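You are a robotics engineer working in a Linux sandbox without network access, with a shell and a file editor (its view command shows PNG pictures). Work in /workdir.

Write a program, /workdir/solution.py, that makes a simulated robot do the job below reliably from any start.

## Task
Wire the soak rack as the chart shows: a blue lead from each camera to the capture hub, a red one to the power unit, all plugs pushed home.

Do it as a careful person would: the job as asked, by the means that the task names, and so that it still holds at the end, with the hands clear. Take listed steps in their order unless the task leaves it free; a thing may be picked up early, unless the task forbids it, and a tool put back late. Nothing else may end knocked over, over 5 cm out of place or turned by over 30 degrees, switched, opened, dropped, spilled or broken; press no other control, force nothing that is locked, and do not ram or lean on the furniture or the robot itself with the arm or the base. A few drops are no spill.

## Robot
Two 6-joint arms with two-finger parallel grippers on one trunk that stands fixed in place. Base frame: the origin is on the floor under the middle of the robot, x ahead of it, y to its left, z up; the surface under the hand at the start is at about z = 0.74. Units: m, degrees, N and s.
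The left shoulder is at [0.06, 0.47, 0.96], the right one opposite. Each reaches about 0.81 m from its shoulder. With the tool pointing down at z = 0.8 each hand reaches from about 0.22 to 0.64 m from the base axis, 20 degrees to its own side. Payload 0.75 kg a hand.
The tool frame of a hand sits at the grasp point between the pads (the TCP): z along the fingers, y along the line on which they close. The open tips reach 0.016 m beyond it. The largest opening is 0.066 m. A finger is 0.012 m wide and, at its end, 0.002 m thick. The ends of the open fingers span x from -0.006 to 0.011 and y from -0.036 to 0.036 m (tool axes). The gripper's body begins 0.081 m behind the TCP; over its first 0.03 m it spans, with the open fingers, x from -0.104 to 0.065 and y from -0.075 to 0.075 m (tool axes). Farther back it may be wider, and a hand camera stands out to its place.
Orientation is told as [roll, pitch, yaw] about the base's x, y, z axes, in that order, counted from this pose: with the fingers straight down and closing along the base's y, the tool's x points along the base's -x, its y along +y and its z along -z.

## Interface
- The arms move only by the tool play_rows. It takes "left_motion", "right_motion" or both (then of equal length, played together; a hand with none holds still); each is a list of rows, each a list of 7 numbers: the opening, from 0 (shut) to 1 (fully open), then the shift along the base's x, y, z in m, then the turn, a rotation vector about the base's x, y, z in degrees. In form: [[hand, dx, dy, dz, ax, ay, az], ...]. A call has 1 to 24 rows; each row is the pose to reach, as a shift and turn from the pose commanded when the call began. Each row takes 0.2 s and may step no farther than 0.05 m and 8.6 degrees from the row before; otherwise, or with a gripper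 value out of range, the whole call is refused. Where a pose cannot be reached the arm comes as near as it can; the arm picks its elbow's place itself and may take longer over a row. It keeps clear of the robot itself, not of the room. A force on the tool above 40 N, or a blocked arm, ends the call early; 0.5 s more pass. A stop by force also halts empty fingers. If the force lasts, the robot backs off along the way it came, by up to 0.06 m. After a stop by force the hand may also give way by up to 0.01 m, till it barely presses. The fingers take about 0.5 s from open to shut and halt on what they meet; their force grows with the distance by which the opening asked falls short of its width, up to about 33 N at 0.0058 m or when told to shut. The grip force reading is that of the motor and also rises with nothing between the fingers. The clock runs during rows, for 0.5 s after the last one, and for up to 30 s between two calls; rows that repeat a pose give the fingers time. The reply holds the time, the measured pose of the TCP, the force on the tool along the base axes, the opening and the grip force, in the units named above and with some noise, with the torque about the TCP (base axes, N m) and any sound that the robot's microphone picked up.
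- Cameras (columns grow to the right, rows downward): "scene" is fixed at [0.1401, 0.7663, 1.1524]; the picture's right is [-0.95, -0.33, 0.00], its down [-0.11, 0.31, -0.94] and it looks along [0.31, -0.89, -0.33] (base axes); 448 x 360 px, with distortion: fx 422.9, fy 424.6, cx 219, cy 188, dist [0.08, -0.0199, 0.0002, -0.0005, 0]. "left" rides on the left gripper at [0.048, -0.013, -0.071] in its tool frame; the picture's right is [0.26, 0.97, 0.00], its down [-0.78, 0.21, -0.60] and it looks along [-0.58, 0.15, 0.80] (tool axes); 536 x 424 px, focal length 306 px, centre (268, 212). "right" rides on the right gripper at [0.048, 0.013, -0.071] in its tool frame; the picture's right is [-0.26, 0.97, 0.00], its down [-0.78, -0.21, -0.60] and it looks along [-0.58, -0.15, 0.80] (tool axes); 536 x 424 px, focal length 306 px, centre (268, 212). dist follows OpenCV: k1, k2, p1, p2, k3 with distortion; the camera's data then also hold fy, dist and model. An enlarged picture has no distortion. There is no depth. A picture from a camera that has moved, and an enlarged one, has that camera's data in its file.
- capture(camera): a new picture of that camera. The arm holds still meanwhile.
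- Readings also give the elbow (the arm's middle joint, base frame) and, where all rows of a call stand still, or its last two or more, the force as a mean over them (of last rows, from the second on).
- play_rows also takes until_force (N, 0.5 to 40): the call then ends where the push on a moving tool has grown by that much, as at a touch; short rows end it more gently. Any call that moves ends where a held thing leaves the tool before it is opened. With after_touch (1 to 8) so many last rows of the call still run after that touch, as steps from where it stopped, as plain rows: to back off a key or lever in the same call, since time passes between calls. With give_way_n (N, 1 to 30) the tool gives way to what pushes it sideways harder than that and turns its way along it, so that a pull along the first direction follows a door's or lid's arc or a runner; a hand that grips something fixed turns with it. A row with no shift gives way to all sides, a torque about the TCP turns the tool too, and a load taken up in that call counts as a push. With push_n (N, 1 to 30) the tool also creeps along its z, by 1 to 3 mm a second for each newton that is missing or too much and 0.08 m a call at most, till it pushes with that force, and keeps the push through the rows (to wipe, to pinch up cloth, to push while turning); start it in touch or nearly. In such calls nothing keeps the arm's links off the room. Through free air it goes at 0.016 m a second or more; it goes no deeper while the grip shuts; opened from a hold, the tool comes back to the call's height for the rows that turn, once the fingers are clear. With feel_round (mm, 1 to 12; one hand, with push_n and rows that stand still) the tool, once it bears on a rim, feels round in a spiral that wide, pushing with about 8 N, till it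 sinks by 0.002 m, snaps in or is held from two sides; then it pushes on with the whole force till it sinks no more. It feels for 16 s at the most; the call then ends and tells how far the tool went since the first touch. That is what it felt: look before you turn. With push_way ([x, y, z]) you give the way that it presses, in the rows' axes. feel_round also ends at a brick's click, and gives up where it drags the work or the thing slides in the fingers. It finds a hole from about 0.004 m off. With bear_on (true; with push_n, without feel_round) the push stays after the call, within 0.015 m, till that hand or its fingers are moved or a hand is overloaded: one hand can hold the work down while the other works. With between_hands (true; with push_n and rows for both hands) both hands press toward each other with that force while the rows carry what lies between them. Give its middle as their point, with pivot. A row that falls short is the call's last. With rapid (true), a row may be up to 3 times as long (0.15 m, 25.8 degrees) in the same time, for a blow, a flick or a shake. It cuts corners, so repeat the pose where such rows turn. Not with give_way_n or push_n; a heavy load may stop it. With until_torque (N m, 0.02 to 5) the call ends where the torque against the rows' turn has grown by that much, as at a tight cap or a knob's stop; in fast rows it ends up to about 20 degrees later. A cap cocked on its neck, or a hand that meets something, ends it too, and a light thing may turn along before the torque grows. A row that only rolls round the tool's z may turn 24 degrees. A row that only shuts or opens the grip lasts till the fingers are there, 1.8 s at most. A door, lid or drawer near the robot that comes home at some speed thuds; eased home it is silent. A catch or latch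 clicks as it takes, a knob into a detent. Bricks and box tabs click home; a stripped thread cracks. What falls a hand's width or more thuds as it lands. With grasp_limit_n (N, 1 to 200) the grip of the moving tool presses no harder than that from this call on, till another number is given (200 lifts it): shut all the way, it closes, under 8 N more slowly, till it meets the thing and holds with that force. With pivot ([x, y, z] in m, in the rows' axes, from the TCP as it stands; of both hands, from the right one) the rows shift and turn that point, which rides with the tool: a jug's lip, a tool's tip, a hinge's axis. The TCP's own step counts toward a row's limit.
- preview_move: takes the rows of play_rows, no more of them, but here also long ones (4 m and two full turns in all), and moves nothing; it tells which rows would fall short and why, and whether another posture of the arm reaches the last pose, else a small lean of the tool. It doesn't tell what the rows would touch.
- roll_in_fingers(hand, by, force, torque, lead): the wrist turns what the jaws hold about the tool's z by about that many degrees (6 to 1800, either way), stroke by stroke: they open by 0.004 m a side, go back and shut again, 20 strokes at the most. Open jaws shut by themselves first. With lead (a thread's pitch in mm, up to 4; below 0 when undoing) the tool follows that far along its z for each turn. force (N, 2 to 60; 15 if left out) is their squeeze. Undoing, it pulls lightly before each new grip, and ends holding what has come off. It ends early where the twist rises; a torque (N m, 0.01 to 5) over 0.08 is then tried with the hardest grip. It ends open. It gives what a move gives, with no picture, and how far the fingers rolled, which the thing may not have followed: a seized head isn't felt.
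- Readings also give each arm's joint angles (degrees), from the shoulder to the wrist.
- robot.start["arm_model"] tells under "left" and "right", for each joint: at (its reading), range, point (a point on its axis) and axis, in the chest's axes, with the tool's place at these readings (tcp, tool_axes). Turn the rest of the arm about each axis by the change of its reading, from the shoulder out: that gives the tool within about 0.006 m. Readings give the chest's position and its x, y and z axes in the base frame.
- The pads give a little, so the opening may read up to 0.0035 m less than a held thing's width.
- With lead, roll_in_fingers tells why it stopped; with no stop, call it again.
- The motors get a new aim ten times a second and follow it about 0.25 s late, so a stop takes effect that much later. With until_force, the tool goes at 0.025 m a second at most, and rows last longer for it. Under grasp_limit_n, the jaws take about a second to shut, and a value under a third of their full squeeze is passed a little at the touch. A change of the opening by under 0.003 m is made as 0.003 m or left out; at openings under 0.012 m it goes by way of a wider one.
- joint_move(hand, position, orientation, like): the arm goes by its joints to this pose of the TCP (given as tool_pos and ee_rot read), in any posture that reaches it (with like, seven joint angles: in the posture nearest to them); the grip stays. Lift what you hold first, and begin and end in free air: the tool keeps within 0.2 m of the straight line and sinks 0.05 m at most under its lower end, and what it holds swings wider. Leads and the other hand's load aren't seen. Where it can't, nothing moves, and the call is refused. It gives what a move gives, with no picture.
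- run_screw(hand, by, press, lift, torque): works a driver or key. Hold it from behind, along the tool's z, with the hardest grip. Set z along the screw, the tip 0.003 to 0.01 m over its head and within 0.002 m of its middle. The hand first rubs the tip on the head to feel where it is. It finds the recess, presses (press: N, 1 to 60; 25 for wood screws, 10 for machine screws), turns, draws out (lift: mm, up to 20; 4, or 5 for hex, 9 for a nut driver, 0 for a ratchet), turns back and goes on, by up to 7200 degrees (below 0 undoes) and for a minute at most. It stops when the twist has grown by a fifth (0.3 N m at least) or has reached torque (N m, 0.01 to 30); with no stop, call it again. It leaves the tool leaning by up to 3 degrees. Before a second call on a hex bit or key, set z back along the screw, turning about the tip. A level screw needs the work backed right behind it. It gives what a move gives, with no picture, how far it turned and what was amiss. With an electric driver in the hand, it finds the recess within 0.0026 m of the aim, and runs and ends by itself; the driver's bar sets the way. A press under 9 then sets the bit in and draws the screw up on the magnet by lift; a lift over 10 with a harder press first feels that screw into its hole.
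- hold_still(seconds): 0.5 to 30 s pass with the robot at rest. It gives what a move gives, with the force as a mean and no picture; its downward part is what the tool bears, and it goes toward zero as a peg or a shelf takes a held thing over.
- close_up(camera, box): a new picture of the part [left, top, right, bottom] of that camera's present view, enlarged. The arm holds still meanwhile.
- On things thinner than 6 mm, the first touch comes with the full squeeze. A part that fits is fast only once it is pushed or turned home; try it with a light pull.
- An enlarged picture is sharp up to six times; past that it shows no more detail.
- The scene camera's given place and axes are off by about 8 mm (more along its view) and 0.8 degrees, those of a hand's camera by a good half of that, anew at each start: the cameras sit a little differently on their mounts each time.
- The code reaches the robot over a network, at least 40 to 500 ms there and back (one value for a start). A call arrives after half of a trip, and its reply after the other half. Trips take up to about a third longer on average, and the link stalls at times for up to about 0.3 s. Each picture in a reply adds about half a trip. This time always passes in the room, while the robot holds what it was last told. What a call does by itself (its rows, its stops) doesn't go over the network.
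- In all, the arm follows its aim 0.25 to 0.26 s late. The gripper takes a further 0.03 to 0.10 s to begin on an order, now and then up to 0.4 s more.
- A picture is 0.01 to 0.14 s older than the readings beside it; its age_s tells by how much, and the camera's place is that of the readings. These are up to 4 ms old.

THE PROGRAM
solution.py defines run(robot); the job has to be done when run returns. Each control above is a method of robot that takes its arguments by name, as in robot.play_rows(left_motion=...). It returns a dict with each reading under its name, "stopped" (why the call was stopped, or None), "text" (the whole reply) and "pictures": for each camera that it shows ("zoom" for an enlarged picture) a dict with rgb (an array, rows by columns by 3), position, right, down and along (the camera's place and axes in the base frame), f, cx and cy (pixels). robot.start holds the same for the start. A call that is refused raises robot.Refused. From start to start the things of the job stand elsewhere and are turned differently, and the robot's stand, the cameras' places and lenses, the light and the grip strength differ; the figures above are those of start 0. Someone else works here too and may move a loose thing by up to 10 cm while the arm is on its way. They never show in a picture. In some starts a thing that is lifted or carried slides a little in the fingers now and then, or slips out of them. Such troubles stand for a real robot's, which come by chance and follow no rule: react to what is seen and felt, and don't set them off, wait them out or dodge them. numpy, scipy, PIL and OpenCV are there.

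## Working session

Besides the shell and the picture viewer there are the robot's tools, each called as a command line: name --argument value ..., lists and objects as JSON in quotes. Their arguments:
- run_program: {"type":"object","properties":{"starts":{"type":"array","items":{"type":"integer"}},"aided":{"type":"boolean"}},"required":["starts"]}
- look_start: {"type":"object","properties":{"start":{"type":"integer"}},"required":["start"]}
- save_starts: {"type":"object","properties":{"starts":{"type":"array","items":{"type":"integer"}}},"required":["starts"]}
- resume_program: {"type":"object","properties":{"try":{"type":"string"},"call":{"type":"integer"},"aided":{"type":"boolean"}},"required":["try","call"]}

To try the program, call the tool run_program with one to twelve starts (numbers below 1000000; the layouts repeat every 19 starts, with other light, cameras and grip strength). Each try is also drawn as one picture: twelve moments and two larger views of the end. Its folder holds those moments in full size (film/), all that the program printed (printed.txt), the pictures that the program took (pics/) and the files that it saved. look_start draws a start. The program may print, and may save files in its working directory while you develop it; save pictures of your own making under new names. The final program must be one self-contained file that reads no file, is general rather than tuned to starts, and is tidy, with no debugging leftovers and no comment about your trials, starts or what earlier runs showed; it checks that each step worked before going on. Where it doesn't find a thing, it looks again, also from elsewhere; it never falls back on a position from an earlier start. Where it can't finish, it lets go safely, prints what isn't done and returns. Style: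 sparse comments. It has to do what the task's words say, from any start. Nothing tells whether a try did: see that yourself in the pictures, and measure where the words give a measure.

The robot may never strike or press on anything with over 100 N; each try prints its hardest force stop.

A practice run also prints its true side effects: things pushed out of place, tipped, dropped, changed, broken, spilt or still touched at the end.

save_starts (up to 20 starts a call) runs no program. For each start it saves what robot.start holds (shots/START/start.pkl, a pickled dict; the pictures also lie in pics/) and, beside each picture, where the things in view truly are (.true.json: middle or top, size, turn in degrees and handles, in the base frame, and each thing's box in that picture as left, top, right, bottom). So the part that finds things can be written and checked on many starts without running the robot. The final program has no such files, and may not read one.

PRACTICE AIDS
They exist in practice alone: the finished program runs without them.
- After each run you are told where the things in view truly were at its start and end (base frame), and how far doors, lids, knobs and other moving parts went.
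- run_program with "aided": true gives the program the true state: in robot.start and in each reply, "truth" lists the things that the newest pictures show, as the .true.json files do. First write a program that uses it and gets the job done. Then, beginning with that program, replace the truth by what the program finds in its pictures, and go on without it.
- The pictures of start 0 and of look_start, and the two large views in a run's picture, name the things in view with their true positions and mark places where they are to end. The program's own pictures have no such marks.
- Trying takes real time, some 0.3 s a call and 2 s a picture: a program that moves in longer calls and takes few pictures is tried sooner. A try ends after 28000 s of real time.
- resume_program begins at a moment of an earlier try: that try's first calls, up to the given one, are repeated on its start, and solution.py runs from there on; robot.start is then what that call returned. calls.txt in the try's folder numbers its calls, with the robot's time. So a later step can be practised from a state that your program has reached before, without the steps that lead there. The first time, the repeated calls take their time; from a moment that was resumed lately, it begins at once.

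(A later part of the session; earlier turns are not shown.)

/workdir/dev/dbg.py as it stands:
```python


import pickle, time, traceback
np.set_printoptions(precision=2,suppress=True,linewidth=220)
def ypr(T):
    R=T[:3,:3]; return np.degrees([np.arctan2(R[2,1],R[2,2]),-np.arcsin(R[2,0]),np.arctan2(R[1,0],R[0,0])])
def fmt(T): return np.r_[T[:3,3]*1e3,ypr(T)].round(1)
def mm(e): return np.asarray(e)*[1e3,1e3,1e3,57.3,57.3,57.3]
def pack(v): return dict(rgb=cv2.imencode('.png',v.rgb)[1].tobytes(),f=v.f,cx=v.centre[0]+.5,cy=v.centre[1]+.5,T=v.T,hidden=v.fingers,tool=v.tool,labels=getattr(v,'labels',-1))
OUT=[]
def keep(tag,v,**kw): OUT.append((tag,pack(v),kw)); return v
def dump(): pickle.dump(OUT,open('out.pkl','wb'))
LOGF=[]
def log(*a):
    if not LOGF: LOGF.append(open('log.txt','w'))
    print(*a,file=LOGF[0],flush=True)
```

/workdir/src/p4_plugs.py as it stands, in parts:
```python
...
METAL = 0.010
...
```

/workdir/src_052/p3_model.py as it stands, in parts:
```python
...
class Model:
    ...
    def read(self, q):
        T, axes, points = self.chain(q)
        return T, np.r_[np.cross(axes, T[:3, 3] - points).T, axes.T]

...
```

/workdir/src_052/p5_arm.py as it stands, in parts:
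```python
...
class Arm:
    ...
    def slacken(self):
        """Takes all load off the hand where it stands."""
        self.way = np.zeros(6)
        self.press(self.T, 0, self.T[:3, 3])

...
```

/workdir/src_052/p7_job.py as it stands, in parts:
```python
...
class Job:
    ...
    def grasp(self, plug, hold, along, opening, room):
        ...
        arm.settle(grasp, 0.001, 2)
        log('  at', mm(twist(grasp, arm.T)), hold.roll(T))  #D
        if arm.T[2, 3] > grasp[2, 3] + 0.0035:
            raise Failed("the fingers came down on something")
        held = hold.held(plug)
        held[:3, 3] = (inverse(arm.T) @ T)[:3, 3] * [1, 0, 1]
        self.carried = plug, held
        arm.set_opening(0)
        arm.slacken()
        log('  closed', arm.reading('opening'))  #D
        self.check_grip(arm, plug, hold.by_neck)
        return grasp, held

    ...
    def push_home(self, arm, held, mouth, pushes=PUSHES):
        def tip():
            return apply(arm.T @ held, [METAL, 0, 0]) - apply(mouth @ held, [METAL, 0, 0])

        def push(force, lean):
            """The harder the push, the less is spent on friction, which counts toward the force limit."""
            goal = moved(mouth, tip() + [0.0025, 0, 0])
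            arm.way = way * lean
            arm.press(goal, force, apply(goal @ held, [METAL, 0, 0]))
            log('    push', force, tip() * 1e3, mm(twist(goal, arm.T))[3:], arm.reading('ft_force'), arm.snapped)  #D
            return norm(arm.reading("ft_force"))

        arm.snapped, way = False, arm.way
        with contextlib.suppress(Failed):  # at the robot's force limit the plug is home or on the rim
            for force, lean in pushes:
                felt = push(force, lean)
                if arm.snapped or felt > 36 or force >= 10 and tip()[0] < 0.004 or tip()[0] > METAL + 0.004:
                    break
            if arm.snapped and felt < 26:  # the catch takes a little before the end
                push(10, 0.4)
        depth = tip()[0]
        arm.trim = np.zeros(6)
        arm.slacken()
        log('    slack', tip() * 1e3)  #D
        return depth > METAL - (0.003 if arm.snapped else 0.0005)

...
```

View /workdir/v/a.png

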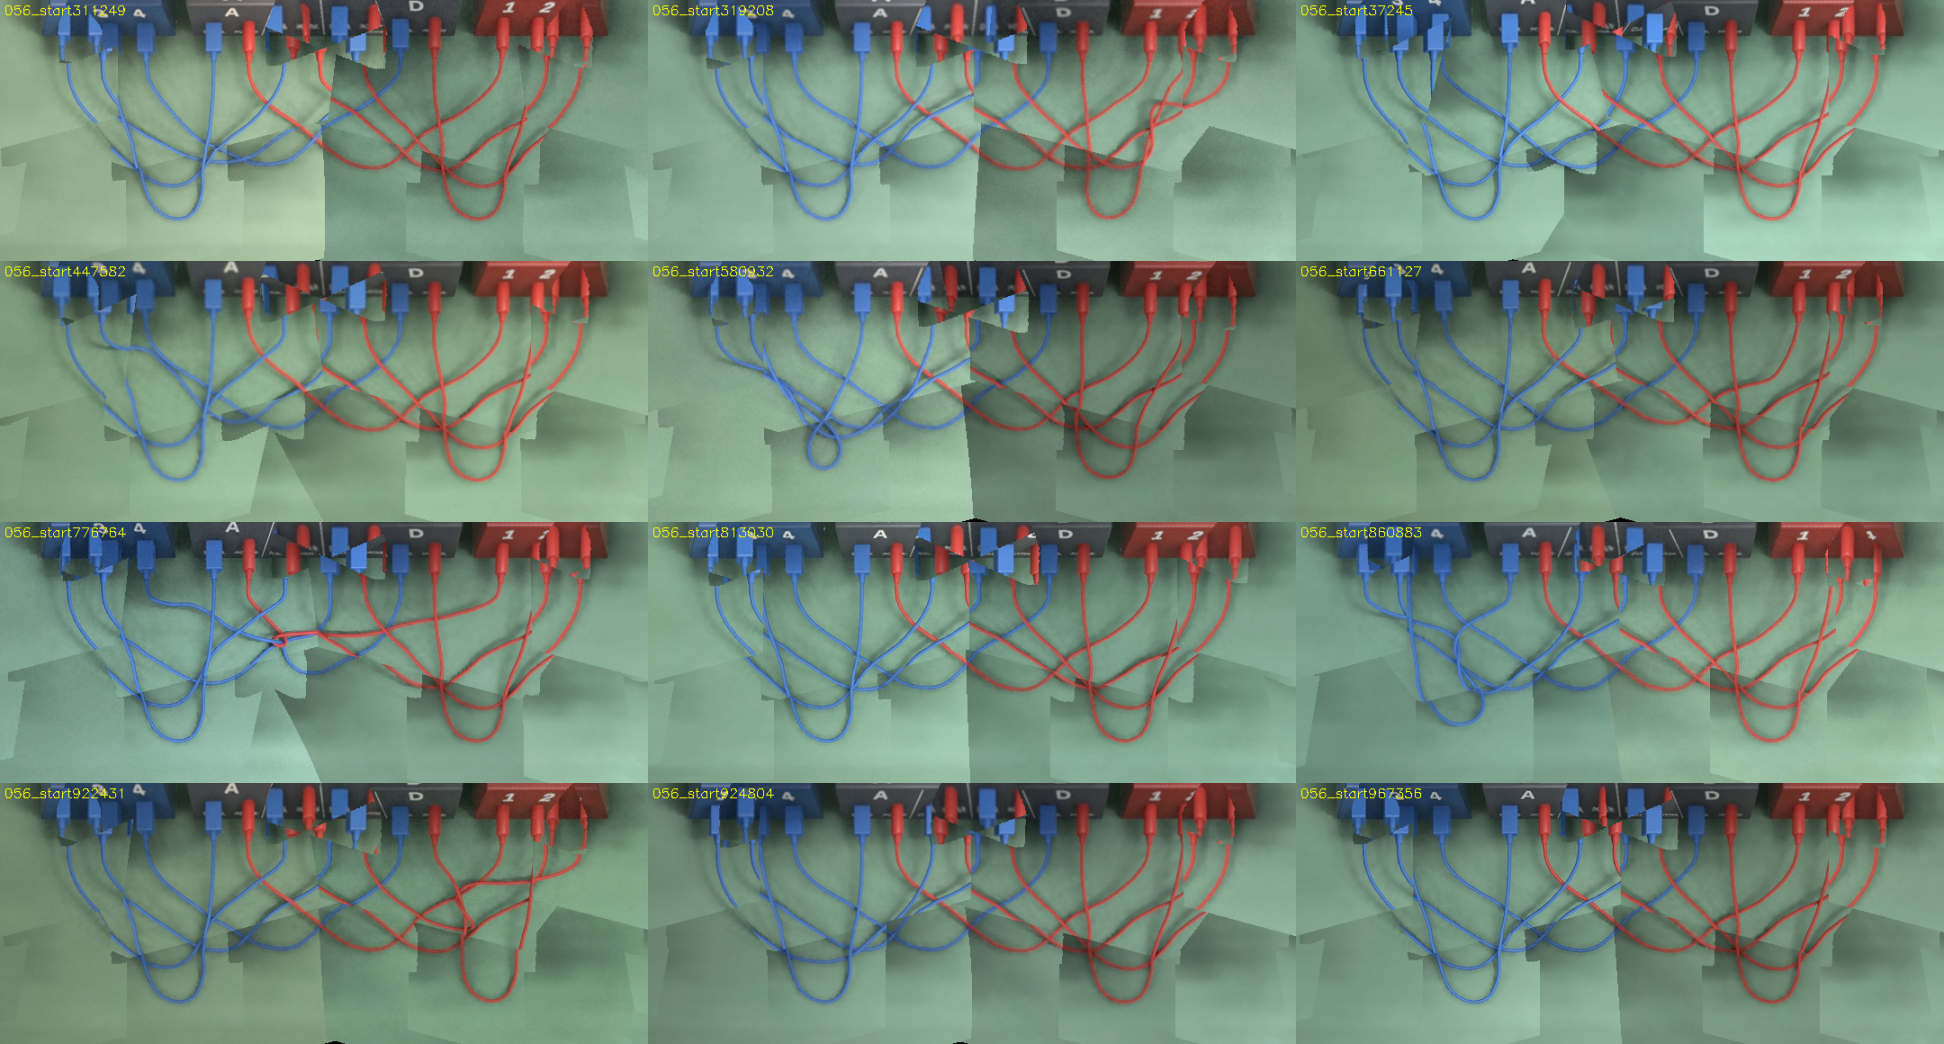

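```bash
cd /workdir; for r in runs/056_*; do echo "--- $r"; grep -nE "== uncover|FAILED|STOP|pop|thud|moved|AMBIG|relay" $r/log.txt | cut -c1-210 | sed -E 's/the force on the tool passed its limit at 40 N \(the readings are from after the stop\); the commanded pose is now t?h?e? ?m?e?a?s?u?r?e?d? ?o?n?e?/40N/'; done | head -150
```

```text
--- runs/056_start311249
268:  relay right -20 0 0 False [-186.  -60.    6.    0.   -0.    0.]
366:  moved red plug for camera C [-166.9 -212.8    5.3   -0.     0.   -19. ] [-161.6 -184.5    5.5   -0.     0.3   51.9] 1.0
458:  moved red plug for power unit port 2 [-158.7 -328.4    5.3   -0.3    0.2   23.6] [-147.7 -348.7    5.4    0.1    0.   -67.1] 1.0
--- runs/056_start319208
135:== uncover red plug for camera B [-169.7 -117.2    5.2    0.3    1.    -3.6] [-170.     7.8    6.     0.    -0.     0. ] t 592.7 pic 78
166:== uncover red plug for camera B [-170.     8.8    5.4    0.     0.    12.3] [-170.  -89.    6.    0.   -0.    0.] t 687.4 pic 89
176:  moved red plug for power unit port 1 [-158.6  -76.1    4.8   -0.4    1.6  -49.7] [-182.6 -135.     5.8   -0.3    0.   -62.8] 1.0
229:  relay left -20 0 0 False [-171.   15.    5.    0.   -0.    0.]
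283:  relay left -20 0 0 False [-187.3   50.9    5.     0.    -0.    25. ]
360:      STOP stopped in row 3 (right hand): 40N [-18.   15.8  44.4 166.8  19.9 174
408:      STOP stopped in row 4 (right hand): 40N [-17.3 -51.4  44.9 179.6  21.6 178
459:  moved red plug for camera D [-167.5 -310.5    5.7    0.1   -0.3    8.4] [-160.8 -337.5    5.2   -0.5    0.3  -70. ] 1.0
485:  moved red plug for power unit port 2 [-169.5 -355.7    5.1    0.1    1.3  -51.3] [-145.3 -247.8    5.6   -0.1    0.8  -80.5] 0.9
--- runs/056_start37245
160:  relay left -20 0 0 False [-156.  105.    5.    0.   -0.    0.]
217:  relay right -20 0 0 False [-186.  105.    5.    0.   -0.    0.]
271:  relay left -20 0 0 False [-186.  135.    5.    0.   -0.    0.]
413:  moved red plug for camera C [-169.5 -239.9    5.2    0.1    0.2   -5. ] [-168.  -214.1    5.3   -0.1    0.2   48.9] 1.0
478:      STOP stopped in row 5 (left hand): 40N [ -17.4  121.1   46.4 -179.4   23.4
--- runs/056_start447582
62:  moved blue plug [-37.4 191.7   4.4   1.    0.1 -26.9] [-51.6 189.7   4.   -0.2  -0.4 -15.5] 1.0
118:  moved blue plug [-170.  127.    5.    0.   -0.    0.] [-152.6  111.     4.7   -0.6   -0.1  -36.2] 1.0
215:  moved blue plug for camera C [-173.8  125.5    4.    -4.2   -0.4  -14.5] [-169.3  117.2    4.6   -0.3    0.2  -82.4] 1.0
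220:  relay left -20 0 0 False [-171.   75.    5.    0.   -0.    0.]
267:      STOP stopped in row 5 (left hand): 40N [ -17.3   90.7   42.7 -167.2   20.8
322:  relay left -20 0 0 False [-172.3   95.9    5.     0.    -0.    25. ]
--- runs/056_start580932
37:  moved red plug [-69.5 -16.3   5.7  -0.    0.5  19. ] [-84.3 -22.    5.7  -0.3   0.5  19.2] 0.54
39:  moved red plug [-84.3 -22.    5.7  -0.3   0.5  19.2] [-69.3 -16.7   5.1  -0.1   0.6  18.9] 1.0
119:  moved red plug [-170. -347.    6.    0.   -0.    0.] [-154.  -371.9    5.7    0.    -0.1  -29.4] 1.0
257:  relay left -20 0 0 False [-187.3   50.9    5.     0.    -0.    25. ]
328:      STOP stopped in row 5 (right hand): 40N [-15.9  14.5  45.5 166.8  21.5 174
429:  moved blue plug for camera A [-114.5  328.4    4.2   -0.8    3.8   25.3] [-128.6  305.5    4.8   -0.2    0.2   81.3] 0.75
430:  moved blue plug for hub port 3 [-143.9  364.6    4.7   -0.1    0.6   23.5] [-153.9  302.6    4.4    0.4    1.2   99.7] 0.81
434:  relay left -20 0 0 True [-111.  330.    5.    0.   -0.    0.]
463:  moved blue plug for hub port 3 [-153.7  302.3    4.2    0.2   -0.4   99.5] [-171.1  299.1    4.     0.1   -0.4  108. ] 1.0
--- runs/056_start661127
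46:  moved red plug [-75.8 -92.    5.2  -0.5   0.2   1.4] [-93.9 -94.7   5.2   0.5  -0.    2.2] 1.0
102:  moved blue plug [-170.   93.    5.    0.   -0.    0.] [-157.7   79.     4.5    2.8    0.   -30.8] 1.0
207:== uncover red plug for camera B [-171.5  -94.1    5.2    0.2    1.2  -28.1] [-170.   -20.1    6.     0.    -0.     0. ] t 782.0 pic 98
263:  moved blue plug for camera C [-168.6  136.4    4.1    1.9    1.    -6. ] [-113.6   60.6    4.7    1.3    0.4   -6.8] 0.78
272:  FAILED Failed('it could not be made out in the fingers') 
320:  moved red plug for camera B [-169.2  -18.6    5.5   -0.5   -0.2    4.4] [-177.8  -26.     5.2    0.5   -0.4   73.8] 1.0
370:  relay left -20 0 0 False [-186.   75.    5.    0.   -0.    0.]
528:  moved red plug for power unit port 2 [-164.6 -382.3    5.1    0.5   -0.2   29.4] [-155.9 -403.3    5.2   -0.1   -0.1  -74.6] 1.0
--- runs/056_start776764
85:  moved blue plug [-119.   176.5    4.5   -1.9    0.1   16.9] [-136.9  173.     4.6   -0.2    0.9    0.2] 1.0
174:  FAILED Failed('the fingers came down on something') 
179:  relay left -20 0 0 True [-111.  180.    5.    0.   -0.    0.]
210:  moved blue plug for camera C [-171.   128.3    4.6    0.1    0.3    0.9] [-108.4  148.7    4.8   -0.1    0.4   72.4] 0.95
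211:  moved red plug for camera A [-161.6  -25.     5.2    0.6    0.6  -30.9] [-153.3  -53.8    5.9   -0.    -0.5  -86.9] 1.0
309:  relay left -20 0 0 False [-186.   75.    5.    0.   -0.    0.]
318:  relay left -20 0 0 False [-171.   45.    5.    0.   -0.    0.]
344:       ['heard: pop']
345:      STOP stopped in row 3 (right hand): 40N [ -30.1   54.3   49.2  179.2   30.
346:  FAILED Failed('the right arm stopped in row 3 (right hand): 40N') 
475:  FAILED Failed('it is not right home') 
490:  moved red plug for camera C [-169.  -200.7    5.2    0.2    0.2  -11.6] [-165.7 -174.4    5.5   -0.3   -0.1   59.1] 1.0
--- runs/056_start813030
161:  relay left -20 0 0 False [-127.3   20.9    5.     0.    -0.    25. ]
262:== uncover blue plug for camera B [-167.   205.4    4.5    0.9    0.6    7.1] [-170.    86.2    5.     0.    -0.     0. ] t 1125.7 pic 129
273:  relay left -20 0 0 False [-171.   30.    5.    0.   -0.    0.]
282:  relay left -10 0 0 False [-171.    0.    5.    0.   -0.    0.]
308:      STOP stopped in row 4 (right hand): 40N [-18.7 -19.   44.4 179.8  26.3 179
357:      STOP stopped in row 2 (right hand): 40N [-16.3  14.4  45.5 167.1  22.2 174
358:  FAILED Failed('the right arm stopped in row 2 (right hand): 40N') 
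359:       ['heard: pop']
480:      STOP stopped in row 4 (right hand): 40N [-13.3 -55.8  45.4 167.1  14.7 176
--- runs/056_start860883
30:  moved blue plug [-170.  283.    5.    0.   -0.    0.] [-155.   272.7    4.2    2.2    0.2  -29.3] 1.0
254:  relay left -20 0 0 False [-187.3   65.9    5.     0.    -0.    25. ]
389:== uncover red plug for camera D [-169.7 -318.6    5.4   -0.     0.8   -5. ] [-150. -249.    6.    0.   -0.    0.] t 1363.8 pic 145
--- runs/056_start922431
117:  moved red plug [-170. -273.    6.    0.   -0.    0.] [-154.3 -259.6    5.6   -0.3   -0.2   17.1] 1.0
206:  relay left -20 0 0 False [-186.   75.    5.    0.   -0.    0.]
308:  relay left -20 0 0 False [-172.3   80.9    5.     0.    -0.    25. ]
477:  moved red plug for camera D [ -90.5 -326.1    5.4   -0.2    0.8    4. ] [-102.7 -299.9    5.8    0.     0.1  -73.9] 1.0
--- runs/056_start924804
246:== uncover blue plug for camera B [-168.6  224.2    4.3    2.     0.8   15.1] [-170.   149.3    5.     0.    -0.     0. ] t 965.4 pic 112
278:== uncover blue plug for camera B [-166.4  147.3    4.3    1.6    0.8   -9.9] [-170.    86.4    5.     0.    -0.     0. ] t 1051.5 pic 123
289:  relay left -20 0 0 False [-187.3   50.9    5.     0.    -0.    25. ]
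314:      STOP stopped in row 5 (right hand): 40N [ -16.9  -17.3   44.2 -179.2   24.
506:  moved blue plug for hub port 3 [-160.8  371.8    4.     3.6   -0.   -31.5] [-151.5  392.1    4.5   -0.7    0.4   69.8] 1.0
553:  moved red plug for power unit port 2 [-161.9 -367.8    5.2   -0.2    0.    36.2] [-151.2 -390.4    5.4   -0.3   -0.2  -69. ] 1.0
--- runs/056_start967356
64:  moved red plug [-35.7 -39.2   5.3  -0.2   0.3  -2.9] [-68.8 -40.9   5.7   0.    0.5  -2.4] 1.0
138:== uncover red plug for camera A [-168.5  -38.2    5.9   -0.2   -0.1   -7.6] [-150.    39.5    6.     0.    -0.     0. ] t 726.8 pic 91
170:== uncover red plug for camera A [-149.8   41.4    5.6    0.1    0.5   12.5] [-170.    92.3    6.     0.    -0.     0. ] t 837.4 pic 102
203:  moved red plug for power unit port 1 [-164.8  -86.3    5.3    0.3    0.5   -7.8] [-142.9   -0.1    5.6    0.4    0.3   11.6] 1.0
278:  relay left -20 0 0 False [-186.   30.    5.    0.   -0.    0.]
```

```bash
cd /workdir; sed -n 318,400p runs/056_start776764/log.txt | cut -c1-260; echo ......; sed -n 330,410p runs/056_start813030/log.txt | cut -c1-260
```

```text
  relay left -20 0 0 False [-171.   45.    5.    0.   -0.    0.]
  grip -14 30 21.0
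  hover [ 0.7  0.1  0.9  0.1 -1.8 -0.2] 0.98
  at [ 1.51 -0.8   0.46 -0.2  -0.13 -0.06] 0.0
  closed 0.0148
== blue plug for camera B [-171.   45.    5.    0.   -0.    0.] t 1510.6 pic 147
  close [-181.3   32.6    3.8    1.7    2.6  -51.6] 0.98 True
  room 21.0 15.0 0
  plan ('right', np.float64(-27.370518842242035))
  grip -14 30 21.0
  hover [-0.5 -0.1  1.3 -0.8  0.  -0.1] 0.89
  at [ 1.2  -0.64  0.14 -0.01  0.08  0.02] 0.0
  closed 0.0148
  held [ 0.7  1.2  0.2 -0.1 -0.1  0.2] 1.0 labels 6 play [-0.03 -0.    0.01 -0.    0.02  0.03] tip in plug [-16.02  -1.09  -2.9 ]
  lined [26.57 -1.09  1.04  0.16 -0.27 -0.24] 8
    step [-11.65   0.53  -0.02] [-11.1, -16.5, 2.3]
    step [-7.8   0.98  0.07] [-10.2, -17.3, 2.9]
    step [-2.88  0.27 -0.06] [-11.8, -16.8, 2.6]
    step [-2.41 -0.05  0.03] [-11.2, -16.2, 2.5]
    step [ 1.43 -1.39  0.52] [-11.2, -17.1, 2.7]
    step [ 1.72 -0.51 -0.53] [-11.1, -15.8, 4.2]
    push 3 [ 3.32  0.96 -0.55] [-0.24  0.02  0.1 ] [-11.4, -9.9, 5.1] False
    push 6.5 [ 4.17  0.29 -0.82] [-0.22 -0.31  0.75] [-24.9, -21.2, 9.0] False
    push 10 [ 6.38 -0.25 -0.91] [-0.57 -0.31  0.84] [-28.8, -21.9, 5.2] False
       ['heard: snap']
    slack [ 9.92  0.26 -0.34]
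       ['heard: pop']
      STOP stopped in row 3 (right hand): the force on the tool passed its limit at 40 N (the readings are from after the stop); the commanded pose is now the measured one [ -30.1   54.3   49.2  179.2   30.4 -179.6] [-11.4, -15.6, 3.1]
  FAILED Failed('the right arm stopped in row 3 (right hand): the force on the tool passed its limit at 40 N (the readings are from after the stop); the commanded pose is now the measured one') 
      anchor right [-0.05  2.25  0.57 -0.11 -0.01  0.3 ] None
  home [ 0.3  0.2 -0.1 -0.2 -0.1 -3.8] 1.0
  home [ 0.2 -0.2 -0.2  0.3 -0.  -0.1] 0.98
  home [ 0.4 -0.3 -0.2  0.5  0.2 -0.1] 1.0
  home [ 0.7  0.1  0.1  0.  -0.1  0.2] 1.0
  home [ 0.2  0.1 -0.3  0.6  0.1  0.1] 0.99
  home [ 0.3 -0.2 -0.3  0.5 -0.  -0.1] 0.98
  home [ 0.2  0.1 -0.3  0.5  0.  -0.1] 0.99
== red plug for power unit port 1 [   0.3 -188.8   32.2   -0.2   -0.1   -3.8] t 1637.2 pic 158
  close [   0.5 -188.9   31.8   -1.7   -2.3   -3.6] 0.99 False
  plan ('right', np.float64(-24.25014525557457))
  grip -17 26 5.0
  hover [-0.1  0.2  1.2 -2.2  1.8  0.2] 0.98
  at [-0.23 -0.18  0.23 -0.02 -0.11 -0.02] 0.0
  closed 0.0107
    push 3 [11.2  -1.04 -0.36] [ 0.28 -0.52  0.57] [-10.5, -1.9, 9.0] False
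    push 6.5 [11.28 -1.21 -0.7 ] [ 0.17 -0.62  0.32] [-17.7, -4.8, 8.9] False
    push 10 [11.28 -1.48 -0.7 ] [-0.   -0.62  0.54] [-21.9, -4.2, 10.9] False
    push 14 [11.59 -1.76 -1.13] [-0.36 -0.51  0.58] [-21.4, 0.2, 9.4] False
    slack [11.22 -0.7  -0.74]
  home [-0.   0.2  0.3 -0.1 -0.5 -1.3] 0.98
== blue plug for camera B [-141.   60.    5.    0.   -0.    0.] t 1682.7 pic 162
  close [-143.1   52.1    4.     1.     0.9  -18.2] 0.99 True
  room 21.0 12.0 0
  plan ('right', np.float64(-37.06751932637914))
  grip -14 30 21.0
  hover [-0.5 -0.   1.2  0.5 -0.5  0. ] 1.0
  at [ 0.61  0.4  -0.22  0.2  -0.1  -0.09] 0.0
  closed 0.0148
  held [ 0.3  1.2 -0.4  1.   0.1  0.1] 1.0 labels 7 play [-0.02 -0.   -0.   -0.01  0.    0.01] tip in plug [-14.8   -1.15  -0.81]
  lined [26.57  0.82  0.4  -1.1  -0.04 -0.14] 10
    step [-11.18   1.39  -0.01] [-8.7, -15.3, 3.7]
    step [-8.04  0.32 -1.15] [-8.8, -15.0, 2.8]
    step [-3.64  0.67  0.25] [-9.5, -16.1, 3.3]
    step [-2.08 -0.27 -0.25] [-10.0, -15.4, 5.0]
    step [ 0.7   0.52 -0.18] [-10.3, -16.7, 2.9]
    step [ 1.05  0.2  -0.62] [-9.6, -13.7, 3.3]
    push 3 [ 3.2   0.11 -0.66] [-0.07 -0.26 -0.11] [-13.9, -13.5, 5.5] False
    push 6.5 [ 4.97  0.38 -0.68] [-0.23 -0.6   0.02] [-15.7, -9.9, 4.2] False
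       ['heard: snap']
    push 10 [ 9.57 -0.46 -0.84] [-0.33 -0.41  0.23] [-20.9, -13.4, 2.6] True
    push 10 [10.25 -0.57 -0.72] [-0.2  -0.74  0.12] [-26.5, -20.4, 4.1] True
    slack [10.08  0.66 -0.53]
  home [ 0.5 -0.1 -0.1  0.6  0.3  0.1] 0.99
== red plug for camera B [-169.3  -95.5    5.7   -0.     0.2    0.1] t 1747.4 pic 167
  close [-169.1  -95.2    5.     3.4   -1.    -0.1] 0.99 True
  room 20.6 1.7014117173470118e+38 0
  plan ('right', np.float64(-23.01700092019809))
  grip -14 26 20.6
  hover [-0.3  0.3  1.7  1.8  1.3 -0.2] 1.0
  at [ 0.69  0.97  0.18  0.31 -0.32  0.23] 0.0
  closed 0.0104
  held [-0.5  1.3 -0.5 -0.  -0.8  0.4] 0.95 labels 2 play [ 0.01 -0.   -0.    0.01 -0.01 -0.  ] tip in plug [-14.34  -1.15  -2.75]
  lined [27.14 -1.69  0.91  0.    0.82 -0.43] 13
......
    push 10 [ 6.41  1.72 -0.33] [-0.37 -0.01  0.36] [-24.9, -5.3, 6.7] False
       ['heard: snap']
    push 14 [10.44  1.6  -0.53] [-0.71  0.5   0.29] [-22.7, -2.4, 2.6] True
    push 10 [10.54  1.58 -0.49] [-0.53  0.2   0.29] [-27.0, -7.0, 5.1] True
    slack [10.24  1.23 -0.35]
  home [ 0.8  0.   0.2 -0.1 -0.1 -0.1] 0.99
== red plug for camera B [-169.2 -106.6    5.3    0.2    0.2   -9.9] t 1390.7 pic 151
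  close [-171.7  -83.3    5.4   -3.5   -1.7   56. ] 1.0 True
  room 21.2 17.0 0
  plan ('right', np.float64(-23.71439486698395))
  grip -14 26 21.2
  hover [-0.3  0.1  1.1 -1.7  2.2 -0.5] 1.0
  at [-0.09  0.3  -0.02  0.13  0.26 -0.14] 0.0
  closed 0.0104
  held [-0.6  1.1  0.2 -0.  -1.1 -0.2] 0.98 labels 2 play [-0.01  0.    0.   -0.    0.    0.01] tip in plug [-13.7   -1.13  -2.97]
  lined [27.49 -0.77  0.66  0.12  1.02  0.26] 8
    step [-11.05  -0.65   0.39] [-4.5, -6.1, 1.8]
    step [-7.01  0.36 -0.39] [-12.0, -13.2, 3.1]
    step [-1.7  -0.61  0.83] [-8.4, -9.4, 3.1]
    step [-1.3  -0.57 -0.43] [-11.6, -14.8, 2.1]
    step [ 0.42  0.97 -0.52] [-13.0, -14.3, 1.6]
    step [1.33 0.88 0.28] [-14.7, -16.5, 3.7]
    push 3 [2.75 1.01 0.24] [ 0.04  0.01 -0.07] [-13.5, -10.5, 4.0] False
    push 6.5 [5.47 1.3  0.01] [-0.03  0.12 -0.1 ] [-15.5, -8.6, 4.7] False
       ['heard: snap']
    push 10 [11.23  1.29  0.2 ] [-0.21  0.06  0.18] [-9.4, 4.7, 3.3] True
    push 10 [11.22  1.48  0.12] [-0.15 -0.24  0.24] [-32.3, -20.2, 4.4] True
      STOP stopped in row 2 (right hand): the force on the tool passed its limit at 40 N (the readings are from after the stop); the commanded pose is now the measured one [-16.3  14.4  45.5 167.1  22.2 174.8] [-11.6, -14.8, 0.8]
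  FAILED Failed('the right arm stopped in row 2 (right hand): the force on the tool passed its limit at 40 N (the readings are from after the stop); the commanded pose is now the measured one') 
       ['heard: pop']
      anchor right [-0.07  2.4   0.71 -0.05  0.02 -0.07] None
  home [ 0.7 -0.1 -0.1  0.3 -0.1 -0.2] 0.99
  home [ 0.6 -0.1 -0.1  0.3 -0.1 -0.3] 0.98
  home [ 0.4 -0.2 -0.2  0.6  0.2 -0.1] 1.0
  home [ 0.5 -0.1 -0.1  0.7  0.2  0. ] 1.0
  home [ 0.7  0.   0.  -0.1 -0.1  0.4] 1.0
  home [ 0.2 -0.  -0.3  0.5  0.  -0.1] 0.98
  home [ 0.1 -0.1 -0.3  0.6 -0.1 -0.1] 0.95
== red plug for camera B [-171.  -30.    6.    0.   -0.    0.] t 1495.5 pic 162
  close [-170.2  -20.9    5.9    2.9   -1.4   18.5] 0.99 True
  room 21.1 11.5 0
  plan ('right', np.float64(-27.397650266943913))
  grip -14 26 21.1
  hover [-0.6  0.1  0.6  1.5  1.6 -0.2] 1.0
  at [-0.21  0.29 -0.25  0.24  0.13 -0.47] 0.0
  closed 0.0104
  held [-0.4  1.1  0.4 -0.  -0.7  0.2] 1.0 labels 3 play [0.   0.   0.01 0.03 0.   0.02] tip in plug [-13.55  -1.1   -2.76]
  lined [27.36 -0.33  0.32  0.04  0.68  0.19] 13
    step [-11.66   0.22   0.77] [-9.2, -10.1, 2.6]
    step [-6.89  0.15  1.07] [-8.6, -11.1, 3.2]
    step [-3.8   0.14 -0.61] [-7.2, -7.3, 4.4]
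    step [-1.81 -1.1  -1.15] [-6.4, -8.1, 3.7]
    step [1.01 0.65 0.17] [-11.3, -11.0, 3.4]
    step [1.9  0.78 0.14] [-11.6, -12.0, 3.2]
    push 3 [3.93 1.03 0.12] [-0.19 -0.36  0.25] [-18.0, -13.8, 3.2] False
    push 6.5 [6.25 1.1  0.08] [-0.29 -0.43  0.23] [-24.5, -17.7, 5.6] False
       ['heard: snap']
    push 10 [10.7   1.14  0.08] [-0.49  0.24  0.17] [-22.1, -9.9, 1.8] True
    push 10 [10.79  1.44 -0.04] [-0.41 -0.28  0.08] [-29.4, -17.1, 4.4] True
    slack [10.3   0.77  0.09]
  home [ 1.  -0.   0.1  0.1  0.  -0.3] 1.0
== blue plug for hub port 1 [-168.9  254.9    4.6    0.2    0.6   12.3] t 1558.8 pic 167
  close [-169.1  255.1    3.9   -0.2    1.    11.8] 0.99 True
  room 21.0 33.0 0
  plan ('left', np.float64(-20.976020223351995))
  grip -14 30 21.0
  hover [-0.2 -0.2  1.2  0.2 -0.1  0.1] 1.0
  at [-0.48  0.75 -0.29 -0.08  0.14  0.24] 0.0
  closed 0.0148
  held [ 0.3 -0.8  0.1  0.2 -0.3  0.1] 0.98 labels 4 play [ 0.01  0.   -0.01  0.02 -0.04  0.01] tip in plug [-14.     0.76  -2.24]
  lined [26.13  0.77 -0.17 -0.27  0.45  0.02] 14
    step [-10.55  -1.4    0.13] [-8.8, 4.1, 2.8]
    step [-7.3  -0.02  0.05] [-9.3, 4.6, 2.4]
    step [-4.92  1.42 -1.13] [-6.4, 2.8, 2.8]
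    step [-0.28  0.64  0.75] [-9.3, 3.8, 2.1]
    step [ 1.24 -0.06  0.67] [-9.3, 5.4, 2.7]
    step [ 2.07 -0.44  0.11] [-11.1, 5.0, 3.5]
    push 3 [ 4.03 -0.79 -0.02] [ 0.23 -0.12 -0.18] [-16.4, 5.2, 5.2] False
    push 6.5 [ 5.87 -0.56  0.14] [ 0.5   0.09 -0.46] [-20.3, 5.7, 8.0] False
       ['heard: snap']
    push 10 [ 9.94 -0.03  0.17] [ 0.59  0.68 -0.21] [-18.1, 4.0, 2.5] True
```

```bash
cd /workdir; python3 - <<'E'
p='src/p7_job.py'; s=open(p).read()
old="""        arm.slacken()
        log('    slack', tip() * 1e3)  #D
        return depth > METAL - (0.003 if arm.snapped else 0.0005)
"""
new="""        with contextlib.suppress(Failed):
            arm.slacken()
        log('    slack', tip() * 1e3)  #D
        return max(depth, tip()[0]) > METAL - (0.003 if arm.snapped else 0.0005)
"""
assert old in s; open(p,'w').write(s.replace(old,new))
E
./mk.sh dev/dbg.py; sed -n 160,185p runs/056_start776764/log.txt | cut -c1-220; echo ....; sed -n 455,482p runs/056_start776764/log.txt | cut -c1-200; echo ....; sed -n 258,285p runs/056_start661127/log.txt | cut -c1-200
```

```text
    push 6.5 [ 5.69  0.29 -0.55] [-0.3  -0.48  0.18] [-20.1, -10.3, 6.4] False
       ['heard: snap']
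    push 10 [10.54 -0.36 -0.45] [-0.95  0.03  0.45] [-17.5, -5.0, 1.3] True
    push 10 [11.05 -0.43 -0.54] [-0.51 -0.4   0.58] [-30.7, -13.4, 5.5] True
    slack [10.91  0.53 -0.48]
  home [ 0.5 -0.  -0.1  1.   0.4 -0.1] 1.0
== blue plug for hub port 2 [-167.7  173.6    4.9   -0.3   -0.1    2.5] t 843.0 pic 82
  leaning [-147.5  185.8    4.2    0.3   -0.2    8.5] 0.99 0.15
  close [-147.5  185.8    4.2    0.3   -0.2    8.5] 0.99 False
  room 5.3 8.6 0
  plan ('left', np.float64(-22.21174573751979))
  grip -14 30 5.3
  hover [-0.3 -0.4  0.9 -0.5  1.   0.2] 1.0
  at [-1.59  1.37 -3.82  0.14  0.67  0.27] 0.0
  FAILED Failed('the fingers came down on something') 
== blue plug for hub port 2 [-147.7  185.3    5.1   -0.3    0.7    8.7] t 878.8 pic 87
  close [-147.6  185.7    3.7    0.8    1.4    8.7] 0.99 True
  room 7.4 10.2 1
  plan False
  relay left -20 0 0 True [-111.  180.    5.    0.   -0.    0.]
  grip -37 16 10.2
  hover [-0.2 -0.4  1.5 -0.8 -0.4 -0. ] 1.0
  at [-0.36  1.54 -0.28  0.26  0.09  0.09] 0
  closed 0.0044
== blue plug for hub port 2 [-111.  180.    5.    0.   -0.    0.] t 925.1 pic 93
  close [-109.8  184.1    3.6    0.7    1.6    8.9] 0.98 True
....
    push 10 [ 4.62  0.48 -2.36] [-0.17 -0.13  0.29] [-25.4, -3.3, 8.8] False
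    push 14 [ 5.57  0.47 -3.4 ] [-0.7  -0.13  0.  ] [-32.4, -3.7, 7.6] False
    push 17 [ 6.9   0.16 -4.08] [-0.87  0.18  0.05] [-35.6, -4.4, 7.4] False
    slack [ 6.88  1.53 -4.41]
  held [-2.1 -0.3  2.5 -0.1 -9.9  0. ] 0.92 labels 3 play [ 0.02  0.   -0.    0.02 -0.02 -0.  ] tip in plug [-12.46  -1.37  -7.18]
  lined [30.45 -0.07 -2.01  0.4   9.49 -0.04] 14
  held [-0.  -0.   0.1 -0.  -0.4 -0. ] 0.91 labels 3 play [ 0.01 -0.   -0.02  0.02 -0.03 -0.  ] tip in plug [-12.48  -1.33  -7.22]
  lined [25.86  0.48  0.11 -0.04  0.52 -0.2 ] 14
    step [-10.24   0.12  -0.16] [-9.8, -2.4, 1.5]
    step [-7.03 -0.4   0.35] [-10.1, -2.3, 1.6]
    step [-4.45  0.38 -0.08] [-10.6, -3.3, 1.9]
    step [-0.45  0.2   0.61] [-11.1, -2.6, 2.4]
    step [ 0.85 -0.46  0.32] [-10.2, -3.4, 1.5]
    step [ 0.84  1.12 -0.4 ] [-13.9, -2.2, 4.7]
    push 3 [ 3.57  1.01 -0.18] [ 0.06 -0.34  0.15] [-17.5, -3.4, 6.3] False
    push 6.5 [ 6.48  0.9  -0.28] [-0.04  0.06  0.24] [-21.9, -3.0, 8.9] False
       ['heard: snap']
    push 10 [10.17  1.02 -0.81] [-0.46  0.57  0.19] [-27.4, -4.1, 7.0] True
    slack [10.13  1.5  -0.85]
  home [-0.3 -0.   0.1  0.1 -0.2 -0.7] 0.98
  FAILED Failed('it is not right home') 
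== red plug for power unit port 4 [  -0.3 -291.    32.4    0.1   -0.2   -0.7] t 1987.7 pic 186
  close [   0.1 -291.2   31.4    0.2   -4.7   -0.3] 0.99 False
  plan ('right', np.float64(-22.71638538730158))
  grip -16 26 5.5
  hover [ 0.2  0.3  1.1 -2.3  0.5 -0. ] 0.93
  at [-0.1  -0.18  0.33 -0.15 -0.17  0.07] 0.0
  closed 0.0107
....
    slack [10.32 -0.36 -0.44]
  home [ 0.4  0.1 -0.1 -0.7  0.2 -0.1] 1.0
== blue plug for camera C [-168.6  136.4    4.1    1.9    1.    -6. ] t 918.5 pic 114
  leaning [-190.9  134.     8.     0.    -0.     0. ] 0.0 0.01
  close [-172.2  136.6    4.2    1.8    1.    -6.2] 0.01 False
  moved blue plug for camera C [-168.6  136.4    4.1    1.9    1.    -6. ] [-113.6   60.6    4.7    1.3    0.4   -6.8] 0.78
  close [-114.6   60.3    4.2    1.     3.1   -7.4] 0.94 True
  room 6.2 0.5 0
  plan ('right', np.float64(-18.935203031136474))
  grip -14 30 6.2
  hover [-0.5 -0.   0.8 -1.1  1.7  0.1] 0.91
  at [-0.18 -0.78 -0.38 -0.04  0.05 -0.32] 0.0
  closed 0.015
  held [ 10.3   0.1   2.5   0.9 -10.9  -1. ] 0.53 labels 4 play [ 0.01  0.    0.   -0.01  0.   -0.02] tip in plug [-24.95  -0.57  -0.87]
  FAILED Failed('it could not be made out in the fingers') 
== blue plug for camera C [-171.   15.    5.    0.   -0.    0.] t 1024.0 pic 132
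  close [-168.5   -5.     5.5   -0.5   -1.7  -48.5] 0.98 True
  room 5.0 26.4 0
  plan ('right', np.float64(-23.733645786472714))
  grip -15 30 5.0
  hover [ 0.1  0.8 -0.2  1.   2.3 -0.3] 0.98
  at [0.2  0.05 0.36 0.08 0.39 0.14] 0.0
  closed 0.015
  held [ 1.4  0.5  0.   1.1 -0.2 -1.6] 0.97 labels 4 play [-0.    0.01  0.02 -0.01  0.01 -0.01] tip in plug [-16.45  -0.98  -2.78]
  lined [25.65 -1.41 -0.33 -0.99  0.38  1.45] 14
    step [-10.71   0.34  -0.67] [-9.6, -9.1, 3.4]
    step [-7.71 -0.61  0.63] [-8.8, -8.8, 2.8]
    step [-3.81  0.36 -0.4 ] [-8.2, -7.6, 3.2]
```

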